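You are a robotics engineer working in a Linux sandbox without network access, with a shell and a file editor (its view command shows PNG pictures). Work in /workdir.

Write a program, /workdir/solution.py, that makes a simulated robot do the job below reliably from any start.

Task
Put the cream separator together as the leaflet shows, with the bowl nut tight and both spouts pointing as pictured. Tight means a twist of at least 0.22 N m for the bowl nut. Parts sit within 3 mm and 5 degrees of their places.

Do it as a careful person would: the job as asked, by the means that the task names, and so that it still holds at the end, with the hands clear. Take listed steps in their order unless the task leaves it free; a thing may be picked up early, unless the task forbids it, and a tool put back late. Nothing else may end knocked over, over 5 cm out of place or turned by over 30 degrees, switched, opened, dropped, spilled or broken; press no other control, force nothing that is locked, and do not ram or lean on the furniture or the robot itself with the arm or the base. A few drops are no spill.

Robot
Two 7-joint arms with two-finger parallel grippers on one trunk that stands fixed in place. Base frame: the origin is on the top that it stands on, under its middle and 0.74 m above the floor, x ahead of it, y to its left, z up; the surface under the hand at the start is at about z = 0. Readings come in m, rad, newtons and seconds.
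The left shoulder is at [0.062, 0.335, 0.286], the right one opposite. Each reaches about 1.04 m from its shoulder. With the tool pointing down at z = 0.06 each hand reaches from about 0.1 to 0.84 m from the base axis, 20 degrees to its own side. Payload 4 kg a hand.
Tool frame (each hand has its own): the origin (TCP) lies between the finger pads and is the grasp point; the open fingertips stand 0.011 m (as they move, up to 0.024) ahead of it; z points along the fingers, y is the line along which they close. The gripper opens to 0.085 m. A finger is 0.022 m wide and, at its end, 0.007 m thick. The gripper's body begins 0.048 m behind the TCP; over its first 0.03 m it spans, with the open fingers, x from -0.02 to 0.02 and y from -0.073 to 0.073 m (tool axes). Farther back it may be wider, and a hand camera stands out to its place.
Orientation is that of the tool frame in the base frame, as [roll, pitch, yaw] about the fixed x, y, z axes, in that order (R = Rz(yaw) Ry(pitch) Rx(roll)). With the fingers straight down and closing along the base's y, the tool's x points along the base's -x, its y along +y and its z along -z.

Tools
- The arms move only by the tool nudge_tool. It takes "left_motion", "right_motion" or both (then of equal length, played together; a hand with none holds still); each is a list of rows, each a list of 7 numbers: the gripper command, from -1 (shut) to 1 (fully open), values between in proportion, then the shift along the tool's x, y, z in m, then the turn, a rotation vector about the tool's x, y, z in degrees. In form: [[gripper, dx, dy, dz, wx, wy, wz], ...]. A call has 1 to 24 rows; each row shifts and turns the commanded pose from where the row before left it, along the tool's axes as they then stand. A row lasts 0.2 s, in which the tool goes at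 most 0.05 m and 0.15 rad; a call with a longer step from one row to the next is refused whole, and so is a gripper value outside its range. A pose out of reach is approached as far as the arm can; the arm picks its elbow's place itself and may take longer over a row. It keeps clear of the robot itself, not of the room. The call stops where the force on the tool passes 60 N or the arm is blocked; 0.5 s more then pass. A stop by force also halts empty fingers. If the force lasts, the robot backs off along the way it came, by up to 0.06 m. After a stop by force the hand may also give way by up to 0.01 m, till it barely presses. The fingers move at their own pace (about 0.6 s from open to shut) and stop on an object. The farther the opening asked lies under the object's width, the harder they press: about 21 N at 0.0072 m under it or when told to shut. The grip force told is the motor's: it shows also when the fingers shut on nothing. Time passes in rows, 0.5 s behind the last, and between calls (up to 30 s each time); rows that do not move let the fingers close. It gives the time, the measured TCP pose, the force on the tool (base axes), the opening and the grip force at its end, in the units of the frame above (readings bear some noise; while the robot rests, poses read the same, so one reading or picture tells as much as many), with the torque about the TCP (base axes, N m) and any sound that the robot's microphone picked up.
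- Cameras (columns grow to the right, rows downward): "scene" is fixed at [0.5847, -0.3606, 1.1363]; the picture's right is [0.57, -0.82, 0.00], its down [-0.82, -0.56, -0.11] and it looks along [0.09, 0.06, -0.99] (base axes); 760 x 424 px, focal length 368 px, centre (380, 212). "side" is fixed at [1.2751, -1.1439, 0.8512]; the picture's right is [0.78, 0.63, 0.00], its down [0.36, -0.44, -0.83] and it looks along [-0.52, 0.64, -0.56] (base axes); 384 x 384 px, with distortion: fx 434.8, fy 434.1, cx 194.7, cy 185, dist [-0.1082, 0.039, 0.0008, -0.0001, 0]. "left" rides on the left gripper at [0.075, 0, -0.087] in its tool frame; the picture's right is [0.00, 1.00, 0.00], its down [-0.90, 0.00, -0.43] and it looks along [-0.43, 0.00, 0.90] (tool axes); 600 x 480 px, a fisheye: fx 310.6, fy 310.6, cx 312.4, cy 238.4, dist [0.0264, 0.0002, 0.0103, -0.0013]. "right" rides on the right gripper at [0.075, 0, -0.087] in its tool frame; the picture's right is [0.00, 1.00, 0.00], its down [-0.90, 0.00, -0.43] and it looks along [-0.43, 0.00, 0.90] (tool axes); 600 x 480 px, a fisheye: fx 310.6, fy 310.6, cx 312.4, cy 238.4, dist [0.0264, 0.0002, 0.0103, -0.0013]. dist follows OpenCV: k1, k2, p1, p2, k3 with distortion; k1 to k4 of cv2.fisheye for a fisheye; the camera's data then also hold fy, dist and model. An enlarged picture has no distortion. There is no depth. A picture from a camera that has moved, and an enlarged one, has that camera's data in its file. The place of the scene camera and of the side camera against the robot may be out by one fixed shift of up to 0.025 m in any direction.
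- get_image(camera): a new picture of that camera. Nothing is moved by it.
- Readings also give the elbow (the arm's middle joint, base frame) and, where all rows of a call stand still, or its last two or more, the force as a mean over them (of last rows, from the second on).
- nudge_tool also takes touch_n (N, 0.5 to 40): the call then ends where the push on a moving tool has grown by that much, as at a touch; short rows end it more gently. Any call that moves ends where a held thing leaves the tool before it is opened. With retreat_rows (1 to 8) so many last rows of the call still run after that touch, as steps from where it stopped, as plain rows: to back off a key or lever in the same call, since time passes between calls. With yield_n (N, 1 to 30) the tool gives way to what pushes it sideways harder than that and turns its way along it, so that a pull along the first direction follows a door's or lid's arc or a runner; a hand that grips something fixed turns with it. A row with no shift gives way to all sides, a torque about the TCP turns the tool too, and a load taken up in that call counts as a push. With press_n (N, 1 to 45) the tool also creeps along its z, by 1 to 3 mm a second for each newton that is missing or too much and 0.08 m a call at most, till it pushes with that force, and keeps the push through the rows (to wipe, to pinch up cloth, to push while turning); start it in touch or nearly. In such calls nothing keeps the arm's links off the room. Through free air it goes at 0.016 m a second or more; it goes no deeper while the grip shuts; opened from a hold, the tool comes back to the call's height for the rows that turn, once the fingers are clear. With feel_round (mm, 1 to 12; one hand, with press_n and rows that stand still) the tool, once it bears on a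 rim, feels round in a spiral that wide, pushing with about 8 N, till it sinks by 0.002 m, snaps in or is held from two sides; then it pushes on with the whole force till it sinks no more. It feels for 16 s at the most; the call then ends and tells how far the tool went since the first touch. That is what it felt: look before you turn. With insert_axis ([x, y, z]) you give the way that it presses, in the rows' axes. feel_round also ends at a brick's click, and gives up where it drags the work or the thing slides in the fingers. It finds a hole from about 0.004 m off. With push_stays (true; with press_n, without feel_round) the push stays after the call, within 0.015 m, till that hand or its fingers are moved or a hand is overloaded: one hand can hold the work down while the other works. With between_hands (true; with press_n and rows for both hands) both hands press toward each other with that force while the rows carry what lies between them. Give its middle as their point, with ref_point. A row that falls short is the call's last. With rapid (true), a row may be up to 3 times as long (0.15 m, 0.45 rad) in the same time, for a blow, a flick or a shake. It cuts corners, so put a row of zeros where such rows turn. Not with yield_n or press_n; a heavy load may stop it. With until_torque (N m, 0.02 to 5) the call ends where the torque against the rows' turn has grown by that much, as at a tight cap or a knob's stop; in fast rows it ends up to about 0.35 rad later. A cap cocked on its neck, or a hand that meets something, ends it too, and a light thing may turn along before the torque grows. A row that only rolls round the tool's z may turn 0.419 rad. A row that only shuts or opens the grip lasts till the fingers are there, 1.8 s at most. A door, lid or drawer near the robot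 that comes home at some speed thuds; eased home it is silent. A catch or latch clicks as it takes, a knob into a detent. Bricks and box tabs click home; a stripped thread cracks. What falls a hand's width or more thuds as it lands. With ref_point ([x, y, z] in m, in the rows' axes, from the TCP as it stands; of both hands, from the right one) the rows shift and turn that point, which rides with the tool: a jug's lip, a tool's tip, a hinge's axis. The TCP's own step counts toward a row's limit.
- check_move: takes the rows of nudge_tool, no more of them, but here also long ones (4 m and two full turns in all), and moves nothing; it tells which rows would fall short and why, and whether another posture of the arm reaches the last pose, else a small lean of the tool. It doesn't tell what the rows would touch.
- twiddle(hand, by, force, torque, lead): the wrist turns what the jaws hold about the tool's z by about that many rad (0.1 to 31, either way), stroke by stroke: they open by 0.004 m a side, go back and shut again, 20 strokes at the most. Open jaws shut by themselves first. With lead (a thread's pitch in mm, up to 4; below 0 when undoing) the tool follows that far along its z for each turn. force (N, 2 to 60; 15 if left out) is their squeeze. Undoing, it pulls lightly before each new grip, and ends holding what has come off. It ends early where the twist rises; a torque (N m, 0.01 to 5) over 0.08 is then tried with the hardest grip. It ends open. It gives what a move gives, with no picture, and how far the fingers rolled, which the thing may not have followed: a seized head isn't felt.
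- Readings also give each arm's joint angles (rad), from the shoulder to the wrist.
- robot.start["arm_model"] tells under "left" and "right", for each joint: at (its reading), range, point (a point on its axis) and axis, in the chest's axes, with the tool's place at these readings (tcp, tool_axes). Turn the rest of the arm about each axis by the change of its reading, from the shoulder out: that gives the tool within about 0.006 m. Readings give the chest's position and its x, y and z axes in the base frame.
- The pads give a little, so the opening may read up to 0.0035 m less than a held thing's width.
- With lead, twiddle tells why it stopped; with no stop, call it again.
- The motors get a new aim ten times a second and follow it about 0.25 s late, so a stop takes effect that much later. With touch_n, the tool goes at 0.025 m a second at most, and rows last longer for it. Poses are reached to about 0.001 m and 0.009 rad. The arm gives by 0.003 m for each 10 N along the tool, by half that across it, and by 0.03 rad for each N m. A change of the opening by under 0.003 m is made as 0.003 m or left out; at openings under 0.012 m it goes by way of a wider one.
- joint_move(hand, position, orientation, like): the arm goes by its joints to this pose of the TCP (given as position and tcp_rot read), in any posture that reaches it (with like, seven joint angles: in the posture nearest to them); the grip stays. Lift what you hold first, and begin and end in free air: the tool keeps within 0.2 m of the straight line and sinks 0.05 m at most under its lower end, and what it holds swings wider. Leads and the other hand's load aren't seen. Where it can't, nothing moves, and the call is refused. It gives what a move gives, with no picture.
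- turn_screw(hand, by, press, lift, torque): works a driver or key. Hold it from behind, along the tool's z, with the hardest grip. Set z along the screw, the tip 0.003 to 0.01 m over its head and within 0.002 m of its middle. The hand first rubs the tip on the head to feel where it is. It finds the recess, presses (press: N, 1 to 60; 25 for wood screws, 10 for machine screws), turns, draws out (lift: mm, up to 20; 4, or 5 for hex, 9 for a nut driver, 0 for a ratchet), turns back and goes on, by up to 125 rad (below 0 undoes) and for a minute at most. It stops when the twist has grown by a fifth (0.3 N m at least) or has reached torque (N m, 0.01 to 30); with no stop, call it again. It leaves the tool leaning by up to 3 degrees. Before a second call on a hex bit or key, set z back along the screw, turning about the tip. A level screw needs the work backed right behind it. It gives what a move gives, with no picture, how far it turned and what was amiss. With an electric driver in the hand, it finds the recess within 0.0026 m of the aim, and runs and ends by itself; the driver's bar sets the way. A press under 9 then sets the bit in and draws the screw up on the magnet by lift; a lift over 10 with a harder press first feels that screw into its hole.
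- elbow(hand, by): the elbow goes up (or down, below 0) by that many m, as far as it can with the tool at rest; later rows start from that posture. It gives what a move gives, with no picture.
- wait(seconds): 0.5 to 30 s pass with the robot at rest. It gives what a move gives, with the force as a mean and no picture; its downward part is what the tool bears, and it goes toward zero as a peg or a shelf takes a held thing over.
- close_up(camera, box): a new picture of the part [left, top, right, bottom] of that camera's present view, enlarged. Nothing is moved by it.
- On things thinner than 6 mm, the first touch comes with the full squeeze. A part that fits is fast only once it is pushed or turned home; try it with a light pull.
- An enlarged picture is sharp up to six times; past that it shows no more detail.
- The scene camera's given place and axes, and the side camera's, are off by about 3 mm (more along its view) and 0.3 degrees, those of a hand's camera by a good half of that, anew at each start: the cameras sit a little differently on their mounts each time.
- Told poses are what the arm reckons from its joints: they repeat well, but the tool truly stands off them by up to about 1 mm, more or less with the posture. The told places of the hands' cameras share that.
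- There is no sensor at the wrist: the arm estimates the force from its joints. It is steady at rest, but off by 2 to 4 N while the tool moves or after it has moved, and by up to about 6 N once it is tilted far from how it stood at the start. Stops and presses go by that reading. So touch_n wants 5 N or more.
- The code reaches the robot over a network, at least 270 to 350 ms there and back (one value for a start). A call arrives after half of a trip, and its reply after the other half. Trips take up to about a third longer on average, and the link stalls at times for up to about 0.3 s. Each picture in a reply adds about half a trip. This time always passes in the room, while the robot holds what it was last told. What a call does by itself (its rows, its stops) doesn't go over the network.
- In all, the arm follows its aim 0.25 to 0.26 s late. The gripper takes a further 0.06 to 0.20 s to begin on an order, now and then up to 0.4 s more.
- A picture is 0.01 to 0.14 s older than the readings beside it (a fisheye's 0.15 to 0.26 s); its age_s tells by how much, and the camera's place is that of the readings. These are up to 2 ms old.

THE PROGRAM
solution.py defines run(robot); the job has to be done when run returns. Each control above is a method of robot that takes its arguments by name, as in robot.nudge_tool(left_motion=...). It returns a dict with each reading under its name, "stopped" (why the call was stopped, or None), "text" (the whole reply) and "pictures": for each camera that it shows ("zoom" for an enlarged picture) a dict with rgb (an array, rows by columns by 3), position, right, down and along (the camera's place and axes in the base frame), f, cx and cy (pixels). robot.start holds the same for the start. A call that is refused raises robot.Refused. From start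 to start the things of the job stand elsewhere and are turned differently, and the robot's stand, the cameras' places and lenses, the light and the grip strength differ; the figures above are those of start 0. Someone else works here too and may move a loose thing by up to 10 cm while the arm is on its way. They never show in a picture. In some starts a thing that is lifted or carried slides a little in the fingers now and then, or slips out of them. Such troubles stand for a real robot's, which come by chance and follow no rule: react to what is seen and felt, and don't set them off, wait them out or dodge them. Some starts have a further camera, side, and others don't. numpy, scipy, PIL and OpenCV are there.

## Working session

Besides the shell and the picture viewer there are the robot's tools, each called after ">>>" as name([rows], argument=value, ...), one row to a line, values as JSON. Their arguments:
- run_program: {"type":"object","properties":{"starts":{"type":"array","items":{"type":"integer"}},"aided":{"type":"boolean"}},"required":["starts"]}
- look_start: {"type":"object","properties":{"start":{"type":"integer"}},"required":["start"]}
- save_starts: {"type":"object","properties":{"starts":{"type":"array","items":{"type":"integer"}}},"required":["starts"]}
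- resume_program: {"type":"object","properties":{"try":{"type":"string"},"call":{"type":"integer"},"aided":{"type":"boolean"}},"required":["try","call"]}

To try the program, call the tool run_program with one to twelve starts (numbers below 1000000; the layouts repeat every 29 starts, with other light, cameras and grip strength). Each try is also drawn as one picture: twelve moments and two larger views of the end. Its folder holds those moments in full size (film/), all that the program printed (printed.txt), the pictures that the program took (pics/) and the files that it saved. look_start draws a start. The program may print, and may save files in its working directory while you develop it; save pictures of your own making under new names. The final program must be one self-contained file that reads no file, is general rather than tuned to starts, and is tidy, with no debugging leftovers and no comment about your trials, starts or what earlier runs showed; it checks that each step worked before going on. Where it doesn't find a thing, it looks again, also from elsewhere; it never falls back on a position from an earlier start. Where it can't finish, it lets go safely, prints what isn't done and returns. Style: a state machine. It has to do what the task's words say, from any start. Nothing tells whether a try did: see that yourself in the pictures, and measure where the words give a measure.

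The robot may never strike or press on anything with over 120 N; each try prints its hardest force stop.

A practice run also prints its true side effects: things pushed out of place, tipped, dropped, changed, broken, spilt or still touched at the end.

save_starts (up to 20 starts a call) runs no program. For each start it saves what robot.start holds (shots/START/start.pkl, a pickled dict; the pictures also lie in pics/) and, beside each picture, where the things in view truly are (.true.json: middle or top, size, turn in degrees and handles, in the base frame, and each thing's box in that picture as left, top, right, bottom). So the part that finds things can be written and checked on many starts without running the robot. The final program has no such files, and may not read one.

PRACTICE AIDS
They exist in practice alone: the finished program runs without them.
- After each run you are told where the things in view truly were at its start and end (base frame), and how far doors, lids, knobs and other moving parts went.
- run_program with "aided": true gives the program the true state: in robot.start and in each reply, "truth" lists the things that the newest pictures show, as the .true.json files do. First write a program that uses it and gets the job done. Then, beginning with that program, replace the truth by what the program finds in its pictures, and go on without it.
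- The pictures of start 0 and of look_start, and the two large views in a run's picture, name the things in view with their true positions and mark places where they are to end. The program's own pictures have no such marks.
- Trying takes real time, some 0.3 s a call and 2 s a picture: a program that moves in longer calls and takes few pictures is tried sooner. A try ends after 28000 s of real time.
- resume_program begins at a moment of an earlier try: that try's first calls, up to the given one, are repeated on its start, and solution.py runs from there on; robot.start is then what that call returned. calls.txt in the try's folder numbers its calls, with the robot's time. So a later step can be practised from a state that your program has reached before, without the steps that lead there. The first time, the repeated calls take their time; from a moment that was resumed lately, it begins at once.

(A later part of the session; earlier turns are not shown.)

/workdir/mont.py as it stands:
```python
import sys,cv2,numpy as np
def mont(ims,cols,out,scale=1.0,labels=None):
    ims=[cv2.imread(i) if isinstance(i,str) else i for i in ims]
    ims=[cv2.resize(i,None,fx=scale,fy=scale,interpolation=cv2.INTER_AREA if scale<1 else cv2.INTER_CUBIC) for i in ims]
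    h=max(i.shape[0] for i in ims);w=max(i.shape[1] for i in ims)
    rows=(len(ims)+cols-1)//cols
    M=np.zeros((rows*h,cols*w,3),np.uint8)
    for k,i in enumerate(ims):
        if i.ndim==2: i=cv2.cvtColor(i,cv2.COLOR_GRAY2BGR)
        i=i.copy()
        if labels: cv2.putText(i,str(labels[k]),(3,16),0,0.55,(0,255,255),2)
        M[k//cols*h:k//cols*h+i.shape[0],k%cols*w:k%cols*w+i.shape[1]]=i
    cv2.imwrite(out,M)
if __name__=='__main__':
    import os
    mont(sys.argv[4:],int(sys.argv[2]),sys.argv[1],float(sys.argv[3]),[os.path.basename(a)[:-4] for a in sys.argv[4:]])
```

```bash
cd /workdir && sed -n '/^\[157\] exp/,/^\[178\]/p' runs/032_start1/log.txt | cut -c1-140; echo; sed -n '/^\[140\] exp/,/^\[215\]/p' runs/032_start2/log.txt | cut -c1-140 | grep -v "choose\|recover\|STOP"; sed -n '/^\[243\] exp/,$p' runs/032_start2/log.txt | cut -c1-140
```

```text
[157] experiment: dropped DISC right [ 547.7 -398.3  111.4]
[157] carry(5) INTERRUPTED dropped on purpose [ 547.4 -398.2  129.8] w 54.4 [-0.1  0.6  0.1  1.6 -0.   0.9  0.2]
[159] recover(5) -> SEARCH t=388
[161]   fit fallen_sightings DISC d [36.3  2.9 -7.4] at [ 483.9 -445.4   12.6] tilt 22.4 0.99
[161]   fit fallen_sightings DISC d [-13.7   2.9  -7.4] at [ 483.9 -445.4   12.6] tilt 22.4 0.99
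[161]   fit fallen_sightings DISC d [15.3 -7.8  4. ] at [ 562.9 -406.1   24. ] tilt 2.1 0.70
[161]   fit fallen_sightings DISC d [-34.7  -7.8   4. ] at [ 563.  -406.1   24. ] tilt 2.3 0.74
[161] search(5) -> CHOOSE t=390 TANK 446,157,10 COPPER 564,-407,22 DISC 639,-568,22 DISC 550,-640,22 DISC 634,-645,22 CREAM 623,191,11 PLUG 
[161] choose(5) -> LOCATE t=390
[163]   fit measure DISC d [-2.7 -0.4 -9.7] at [ 481.3 -445.7    2.9] tilt 22.6 0.34
[163]   fit measure DISC d [-4.4  1.6 -5.8] at [ 479.6 -443.7    6.9] tilt 46.1 0.47
[163] locate(5) -> APPROACH t=397 right 180 0 180.00
[165]   touch [ 492.6 -442.9   31.7] [-1.5 -1.2  1.4]
[165] approach(5) INTERRUPTED something is in the fingers' way [ 492.6 -442.9   31.7] w 63.4 [-0.1  1.2  0.1  0.9  0.   1.8  0.2]
[166] recover(5) -> CHOOSE t=406
[166] choose(5) -> LOCATE t=406
[168]   fit measure DISC d [-3.6 -0.6 -3.7] at [ 475.9 -444.3    3.2] tilt 51.5 0.54
[168]   fit measure DISC d [  6.2  -2.8 -10.5] at [ 485.8 -446.6   -3.6] tilt 11.7 0.38
[168] locate(5) -> APPROACH t=409 right 180 0 180.00
[170]   touch [ 491.  -443.8   31. ] [ 1.4 -1.9  0.7]
[170] approach(5) INTERRUPTED something is in the fingers' way [ 491.  -443.8   31. ] w 63.4 [-0.1  1.3  0.1  0.7  0.1  1.9  0.2]
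[172]   TEXT nudge_tool f reach, approached as far as the arm can: row 2 (row 2: joint 6 at its end (1 is at the shoulder); short by 0.025 m
[173] recover(5) -> CHOOSE t=428
[173] choose(5) -> LOCATE t=428
[176]   fit measure DISC d [0.7 0.1 1.1] at [ 476.6 -444.2    4.3] tilt 51.7 0.55
[176]   fit measure DISC d [ 9.7 -2.1 -8.1] at [ 485.6 -446.4   -4.9] tilt 11.4 0.42
[176] locate(5) -> APPROACH t=436 right 180 0 180.00
[178]   touch [ 491.4 -443.9   31. ] [ 1.  -1.9 -0.7]

[140] experiment: dropped DISC right [ 571.2 -398.3  112.7]
[140] carry(5) INTERRUPTED dropped on purpose [ 570.6 -397.9  131.7] w 54.7 [ 0.   0.7  0.3  1.5 -0.2  1.  -0.2]
[144]   fit fallen_sightings DISC d [-16.6 -21.6  -7.5] at [ 554.6 -469.9   12.5] tilt 0.0 0.91
[144]   fit fallen_sightings DISC d [16.5 -5.6  5.1] at [ 587.8 -403.9   25.1] tilt 2.8 0.73
[144]   fit fallen_sightings DISC d [-33.4  -5.6   5.2] at [ 587.8 -403.9   25.2] tilt 3.1 0.73
[144] search(5) -> CHOOSE t=358 TANK 455,158,7 DISC 678,-633,22 DISC 675,-555,22 DISC 593,-636,22 HOOD 506,-561,9 COPPER 586,-401,22 PLUG 50
[146]   fit measure DISC d [ 0.1 -0.3 -0.6] at [ 554.5 -470.4   10. ] tilt 0.2 0.90
[146]   fit measure DISC d [-0. -0. -0.] at [ 554.4 -470.4   10. ] tilt 0.1 0.90
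[146] locate(5) -> APPROACH t=365 right 195 0 195.00
[149]   fit approach DISC d [-0.4  0.  -0.6] at [ 554.  -470.4    9.4] tilt 0.2 0.85
[149] approach(5) -> PICK t=369
[151] pick(5) INTERRUPTED the part left the fingers [ 555.5 -470.6   53. ] w 0.0 [-0.2  0.8  0.1  1.6 -0.1  0.8  0.6]
[155]   fit fallen_sightings DISC d [-0.8  2.1 -9.8] at [ 553.2 -468.9   10.2] tilt 1.9 0.93
[155]   fit fallen_sightings DISC d [-16.2  15.9  11.1] at [ 587.7 -405.1   31.1] tilt 8.0 0.67
[155]   fit fallen_sightings DISC d [-15.1 -34.9  17.6] at [ 588.8 -405.8   37.6] tilt 8.6 0.78
[155] search(5) -> CHOOSE t=379 TANK 455,158,7 DISC 678,-633,22 DISC 675,-555,22 DISC 593,-636,22 HOOD 506,-561,9 COPPER 586,-401,22 PLUG 50
[157]   fit measure DISC d [-0.4 -0.5 -0.3] at [ 552.7 -469.4    9.9] tilt 0.3 0.91
[157]   fit measure DISC d [-0.  -0.  -0.1] at [ 552.7 -469.4    9.9] tilt 0.1 0.91
[157] locate(5) -> APPROACH t=386 right 195 0 195.00
[159] approach(5) -> PICK t=391
[161] pick(5) INTERRUPTED the part left the fingers [ 551.3 -468.9   57.1] w 0.0 [-0.2  0.8  0.1  1.6 -0.1  0.8  0.6]
[165]   fit fallen_sightings DISC d [  1.8   3.  -10.5] at [ 551.6 -466.4    9.5] tilt 0.7 0.95
[165]   fit fallen_sightings DISC d [ -4.1 -41.4  -8.5] at [ 545.7 -460.8   11.5] tilt 35.9 0.51
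[165]   fit fallen_sightings DISC d [-12.2  14.5   7.8] at [ 587.6 -404.9   27.8] tilt 9.0 0.63
[165]   fit fallen_sightings DISC d [-12.1 -34.9   5.9] at [ 587.8 -404.3   25.9] tilt 8.3 0.61
[165]   fit fallen_sightings DISC d [28.3 11.6 -2.5] at [ 678.1 -557.8   17.5] tilt 6.6 0.84
[174] search(5) -> CHOOSE t=436 DISC 595,-638,22 DISC 677,-558,22 DISC 680,-635,22 DISC 551,-466,10 COPPER 587,-403,22 HOOD 508,-564,9 PLUG 
[176]   fit measure DISC d [ 0.7 -0.1 -0.3] at [ 551.9 -466.2   10. ] tilt 0.2 0.93
[176]   fit measure DISC d [-0. -0. -0.] at [ 551.9 -466.2   10. ] tilt 0.1 0.93
[176] locate(5) -> APPROACH t=452 right 195 0 195.00
[179]   fit approach DISC d [-0.5  0.1 -0.6] at [ 551.3 -466.1    9.4] tilt 0.1 0.88
[179] approach(5) -> PICK t=457
[181] pick(5) INTERRUPTED the part left the fingers [ 552.4 -466.4   57.5] w 0.0 [-0.3  0.8  0.   1.6 -0.   0.8  0.6]
[185]   fit fallen_sightings DISC d [  0.5   2.  -10.8] at [ 550.6 -465.     9.2] tilt 0.7 0.91
[185]   fit fallen_sightings DISC d [-12.1  12.2   9.7] at [ 588.  -404.8   29.7] tilt 7.4 0.72
[185]   fit fallen_sightings DISC d [-11.2 -38.4  16.9] at [ 588.9 -405.3   36.9] tilt 7.2 0.80
[185] search(5) -> CHOOSE t=466 DISC 595,-638,22 DISC 677,-558,22 DISC 680,-635,22 COPPER 587,-403,22 HOOD 508,-564,9 PLUG 510,-641,9 NUT 58
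[187]   fit measure DISC d [-0.3 -0.3  0.6] at [ 550.3 -465.3   10.1] tilt 0.2 0.95
[187]   fit measure DISC d [-0.1 -0.   0. ] at [ 550.3 -465.3   10. ] tilt 0.1 0.96
[187] locate(5) -> APPROACH t=473 right 195 0 195.00
[190]   fit approach DISC d [-0.3  0.1 -0.6] at [ 550.  -465.3    9.4] tilt 0.2 0.92
[190] approach(5) -> PICK t=477
[193] pick(5) -> LOCATE t=484 w 60.0 [-16  42   0  92   0  45  31]
[195]   fit measure DISC d [-1.3  7.3  0.2] at [ 549.  -458.    10.2] tilt 0.1 0.93
[195]   fit measure DISC d [-0.1 -0.   0.1] at [ 548.9 -458.    10.1] tilt 0.0 0.92
[195] locate(5) -> APPROACH t=486 right 225 0 225.00
[197]   touch [ 548.3 -457.6   52.8] [-3.3  1.3  0.5]
[197] approach(5) INTERRUPTED something is in the fingers' way [ 548.3 -457.6   52.8] w 62.8 [-0.3  0.8 -0.1  1.6  0.1  0.8  0.9]
[200]   fit measure DISC d [-0.1 -0.2  0. ] at [ 548.8 -458.2   10. ] tilt 0.3 0.91
[200]   fit measure DISC d [-0.  0. -0.] at [ 548.8 -458.2   10. ] tilt 0.1 0.91
[200] locate(5) -> APPROACH t=497 right 90 0 90.00
[203]   fit approach DISC d [-0.1  0.2 -0.4] at [ 548.7 -458.     9.6] tilt 0.2 0.96
[203] approach(5) -> PICK t=502
[205] pick(5) -> CARRY t=506 w 48.8 [  1  45  26  94 -25  47 -55]
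[207]   fit measure_guide STAND d [-0.1 -0.3  0.1] at [ 543.6 -190.1    0.1] tilt 0.2 0.71
[207] carry(5) -> ALIGN t=510
[208]   fit measure_held DISC d [ 0.5 -0.5 -0.3] at [ 543.6 -190.5  186.7] tilt 0.2 0.87
[209] align(5) -> INSERT t=513
[214]   touch [ 543.1 -190.3  122.2] [-1.9 -1.5  3.7]
[214] insert(5) -> RELEASE t=525 [-0.1 -0.5 -0.2] w 48.8
[216] release(5) -> VERIFY t=529 [ 35  33  32  85 -18  67 -91]
[218]   fit verify DISC d [-0.3 -0.   0.9] at [ 543.3 -190.1  101.4] tilt 0.4 0.81
[218] verify(5) -> CHOOSE t=530
[220]   fit measure DISC d [0.2 0.4 0.4] at [ 678.2 -557.8   23.2] tilt 0.2 0.86
[220]   fit measure DISC d [-0.2 -0.   0.3] at [ 677.9 -557.8   22.8] tilt 0.1 0.85
[220] locate(6) -> APPROACH t=536 right 180 0 180.00
[223]   fit approach DISC d [0.1 0.1 0.5] at [ 678.1 -557.7   23. ] tilt 0.1 0.99
[223] approach(6) -> PICK t=540
[225] pick(6) -> CARRY t=544 w 48.8 [-18  60   6  51  -6  69  23]
[227]   fit measure_guide STAND d [0.1 0.7 0.2] at [ 543.7 -189.3    0.4] tilt 0.2 0.67
[227] carry(6) -> ALIGN t=549
[228]   fit measure_held DISC d [-0.2  0.8  0.5] at [ 544.2 -189.6  190.1] tilt 0.4 0.95
[229] align(6) -> INSERT t=552
[231]   touch [ 544.  -189.8  123.1] [-2.8  0.3  2.8]
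[231] insert(6) -> RELEASE t=560 [0.4 0.3 0.9] w 48.8
[233] release(6) -> VERIFY t=563 [ 20  31   6  84  -3  65 -13]
[235]   fit verify DISC d [ 0.3 -0.6  0.8] at [ 544.  -189.9  104.6] tilt 0.1 0.75
[235] verify(6) -> CHOOSE t=565
[237]   fit measure DISC d [-0.1  0.2  0.3] at [ 595.7 -638.7   23.1] tilt 0.1 0.93
[237]   fit measure DISC d [-0.2 -0.   0.3] at [ 595.5 -638.7   22.8] tilt 0.1 0.92
[237] locate(7) -> APPROACH t=570 right 180 0 180.00
[240]   fit approach DISC d [0.3 0.1 0.5] at [ 595.9 -638.6   23. ] tilt 0.2 0.96
[240] approach(7) -> PICK t=574
[242] pick(7) -> CARRY t=578 w 48.8 [-27  54   6  65  -6  61  34]
[243] experiment: dropped DISC right [ 592.8 -615.   112.7]
[243] carry(7) INTERRUPTED dropped on purpose [ 592.9 -615.   131.4] w 54.7 [-0.4  0.8  0.1  1.1 -0.1  1.2  0.6]
[247]   fit fallen_sightings DISC d [  9.1  10.  -14.4] at [ 652.  -605.     5.6] tilt 17.4 0.74
[247]   fit fallen_sightings DISC d [-11.3  28.4   3.3] at [ 681.6 -636.6   23.3] tilt 0.7 0.92
[247]   fit fallen_sightings DISC d [-11.3 -21.5   3.5] at [ 681.5 -636.6   23.5] tilt 0.9 0.91
[247] search(7) -> CHOOSE t=586 DISC 680,-635,22 COPPER 587,-403,22 HOOD 508,-564,9 PLUG 510,-641,9 NUT 584,-326,10 FLOAT 671,-402,9 CHAMBER
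[249]   fit measure DISC d [ 1.2  1.6 -6.1] at [ 653.1 -603.3   -0.5] tilt 15.4 0.38
[249]   fit measure DISC d [-5.6 -6.9  1.4] at [ 646.4 -611.8    6.9] tilt 48.9 0.47
[249] locate(7) -> LOCATE t=594
[249] locate(7) -> GIVE_UP t=594
[249] give_up(7) -> FINISH t=594
[250] finish(7) -> END t=601
[243] experiment: dropped DISC right [ 592.8 -615.   112.7]
[243] carry(7) INTERRUPTED dropped on purpose [ 592.9 -615.   131.4] w 54.7 [-0.4  0.8  0.1  1.1 -0.1  1.2  0.6]
[245] recover(7) -> SEARCH t=583
[247]   fit fallen_sightings DISC d [  9.1  10.  -14.4] at [ 652.  -605.     5.6] tilt 17.4 0.74
[247]   fit fallen_sightings DISC d [-11.3  28.4   3.3] at [ 681.6 -636.6   23.3] tilt 0.7 0.92
[247]   fit fallen_sightings DISC d [-11.3 -21.5   3.5] at [ 681.5 -636.6   23.5] tilt 0.9 0.91
[247] search(7) -> CHOOSE t=586 DISC 680,-635,22 COPPER 587,-403,22 HOOD 508,-564,9 PLUG 510,-641,9 NUT 584,-326,10 FLOAT 671,-402,9 CHAMBER
[247] choose(7) -> LOCATE t=586
[249]   fit measure DISC d [ 1.2  1.6 -6.1] at [ 653.1 -603.3   -0.5] tilt 15.4 0.38
[249]   fit measure DISC d [-5.6 -6.9  1.4] at [ 646.4 -611.8    6.9] tilt 48.9 0.47
[249] locate(7) -> LOCATE t=594
[249] locate(7) -> GIVE_UP t=594
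[249] give_up(7) -> FINISH t=594
[250] finish(7) -> END t=601
```

```bash
cd /workdir && python3 mont.py v/m.png 3 0.7 runs/032_start1/ov/163_measure_5b.jpg runs/032_start2/ov/249_measure_7b.jpg runs/032_start2/ov/146_measure_5.jpg $(ls runs/032_start4/ov/1[89]?_measure_7b.jpg | head -1) $(ls runs/032_start7/ov/27?_measure_11*.jpg | head -1) runs/032_start2/ov/149_approach_5.jpg;  sed -n '/^\[182\] exp/,/^\[201\]/p' runs/032_start4/log.txt | cut -c1-140 | grep -v "choose\|recover\|STOP"; sed -n '/^\[268\] exp/,/^\[281\]/p' runs/032_start7/log.txt | cut -c1-140 | grep -v "choose\|recover\|STOP"
```

```text
[182] experiment: dropped DISC right [ 563.9 -464.   113.5]
[182] carry(7) INTERRUPTED dropped on purpose [ 564.2 -463.9  131.7] w 55.6 [-0.2  0.7  0.   1.5 -0.   1.   0.3]
[186]   fit fallen_sightings DISC d [ 7.8  7.5 -3.6] at [ 571.7 -456.5   16.4] tilt 6.3 0.73
[186]   fit fallen_sightings DISC d [28.8  1.6  1.2] at [ 592.7 -412.4   21.2] tilt 2.7 0.70
[186]   fit fallen_sightings DISC d [-36.5   3.  -10.4] at [ 577.4 -461.     9.6] tilt 26.7 0.50
[186]   fit fallen_sightings DISC d [-21.1   1.6   1.1] at [ 592.7 -412.3   21.1] tilt 2.6 0.71
[186] search(7) -> CHOOSE t=438 TANK 474,162,9 DISC 666,-650,22 HOOD 500,-565,9 COPPER 593,-413,22 PLUG 496,-642,9 CREAM 652,183,10 CHAMBER 
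[188]   fit measure DISC d [ -0.7  -0.1 -15.3] at [ 571.  -456.6    1.2] tilt 4.3 0.44
[188]   fit measure DISC d [-0.1 -0.9  1.6] at [ 571.6 -457.4   18.1] tilt 47.2 0.44
[188] locate(7) -> SEARCH t=444 right 90 0 90.00
[190]   fit fallen_sightings DISC d [-0.8 -0.2 -4.3] at [ 570.9 -456.7   15.7] tilt 9.1 0.84
[190]   fit fallen_sightings DISC d [20.5 -6.6  7.7] at [ 592.2 -413.1   27.7] tilt 5.2 0.76
[190] search(7) -> CHOOSE t=451 TANK 474,162,9 DISC 666,-650,22 HOOD 500,-565,9 COPPER 593,-413,22 PLUG 496,-642,9 CREAM 652,183,10 CHAMBER 
[192]   fit measure DISC d [ -0.6  -0.7 -15.5] at [ 570.3 -457.4    0.2] tilt 6.0 0.47
[192]   fit measure DISC d [-2.2 -5.8 -9.1] at [ 568.7 -462.5    6.6] tilt 43.1 0.52
[192] locate(7) -> APPROACH t=457 right 240 0 240.00
[194]   touch [ 576.6 -451.9   44.9] [-0.2  1.2  1.8]
[194] approach(7) INTERRUPTED something is in the fingers' way [ 576.6 -451.9   44.9] w 63.2 [0.1 1.1 0.1 1.1 0.5 1.5 0.8]
[198]   fit measure DISC d [ 1.   3.2 -4.9] at [ 569.7 -459.3    1.7] tilt 43.2 0.26
[198]   fit measure DISC d [ 2.9  5.4 11. ] at [ 571.5 -457.1   17.6] tilt 42.8 0.48
[198] locate(7) -> APPROACH t=472 right 240 0 240.00
[201]   touch [ 566.5 -467.7   51.9] [ 0.7 -0.5 -0.4]
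[268] experiment: dropped NUT right [ 554.3 -252.4  180.6]
[268] carry(11) INTERRUPTED dropped on purpose [ 554.2 -252.5  207. ] w 39.6 [ 0.1  0.5 -0.1  1.5  0.   1.1 -0.2]
[272]   fit fallen_sightings NUT d [ 15.8  18.6 -11. ] at [ 570.1 -283.8    9. ] tilt 25.0 0.71
[272]   fit fallen_sightings NUT d [ 16.  -19.4  -4.2] at [ 570.3 -271.8   15.8] tilt 27.0 0.64
[272] search(11) -> CHOOSE t=620 TANK 476,155,9 PLUG 492,-646,9 CREAM 653,188,10 FLOAT 663,-413,9 CHAMBER 468,-27,0 SKIM 666,-17,10 NUT 570,
[274]   fit measure NUT d [-0.  -0.1 -1.4] at [ 570.1 -283.9    7.6] tilt 25.2 0.87
[274] locate(11) -> APPROACH t=626 right 90 0 90.00
[275] approach(11) INTERRUPTED out of reach [ 576.2 -270.4   64.4] w 47.6 [ 0.6  0.9  0.4  1.5  0.1  1.  -1.9]
[279]   fit measure NUT d [-0.   0.2  0. ] at [ 570.1 -283.7    7.6] tilt 25.1 0.87
[279] locate(11) -> APPROACH t=641 right 270 0 270.00
[281]   touch [ 571.3 -274.4   49.8] [ 4.1 -1.3  3.9]
```

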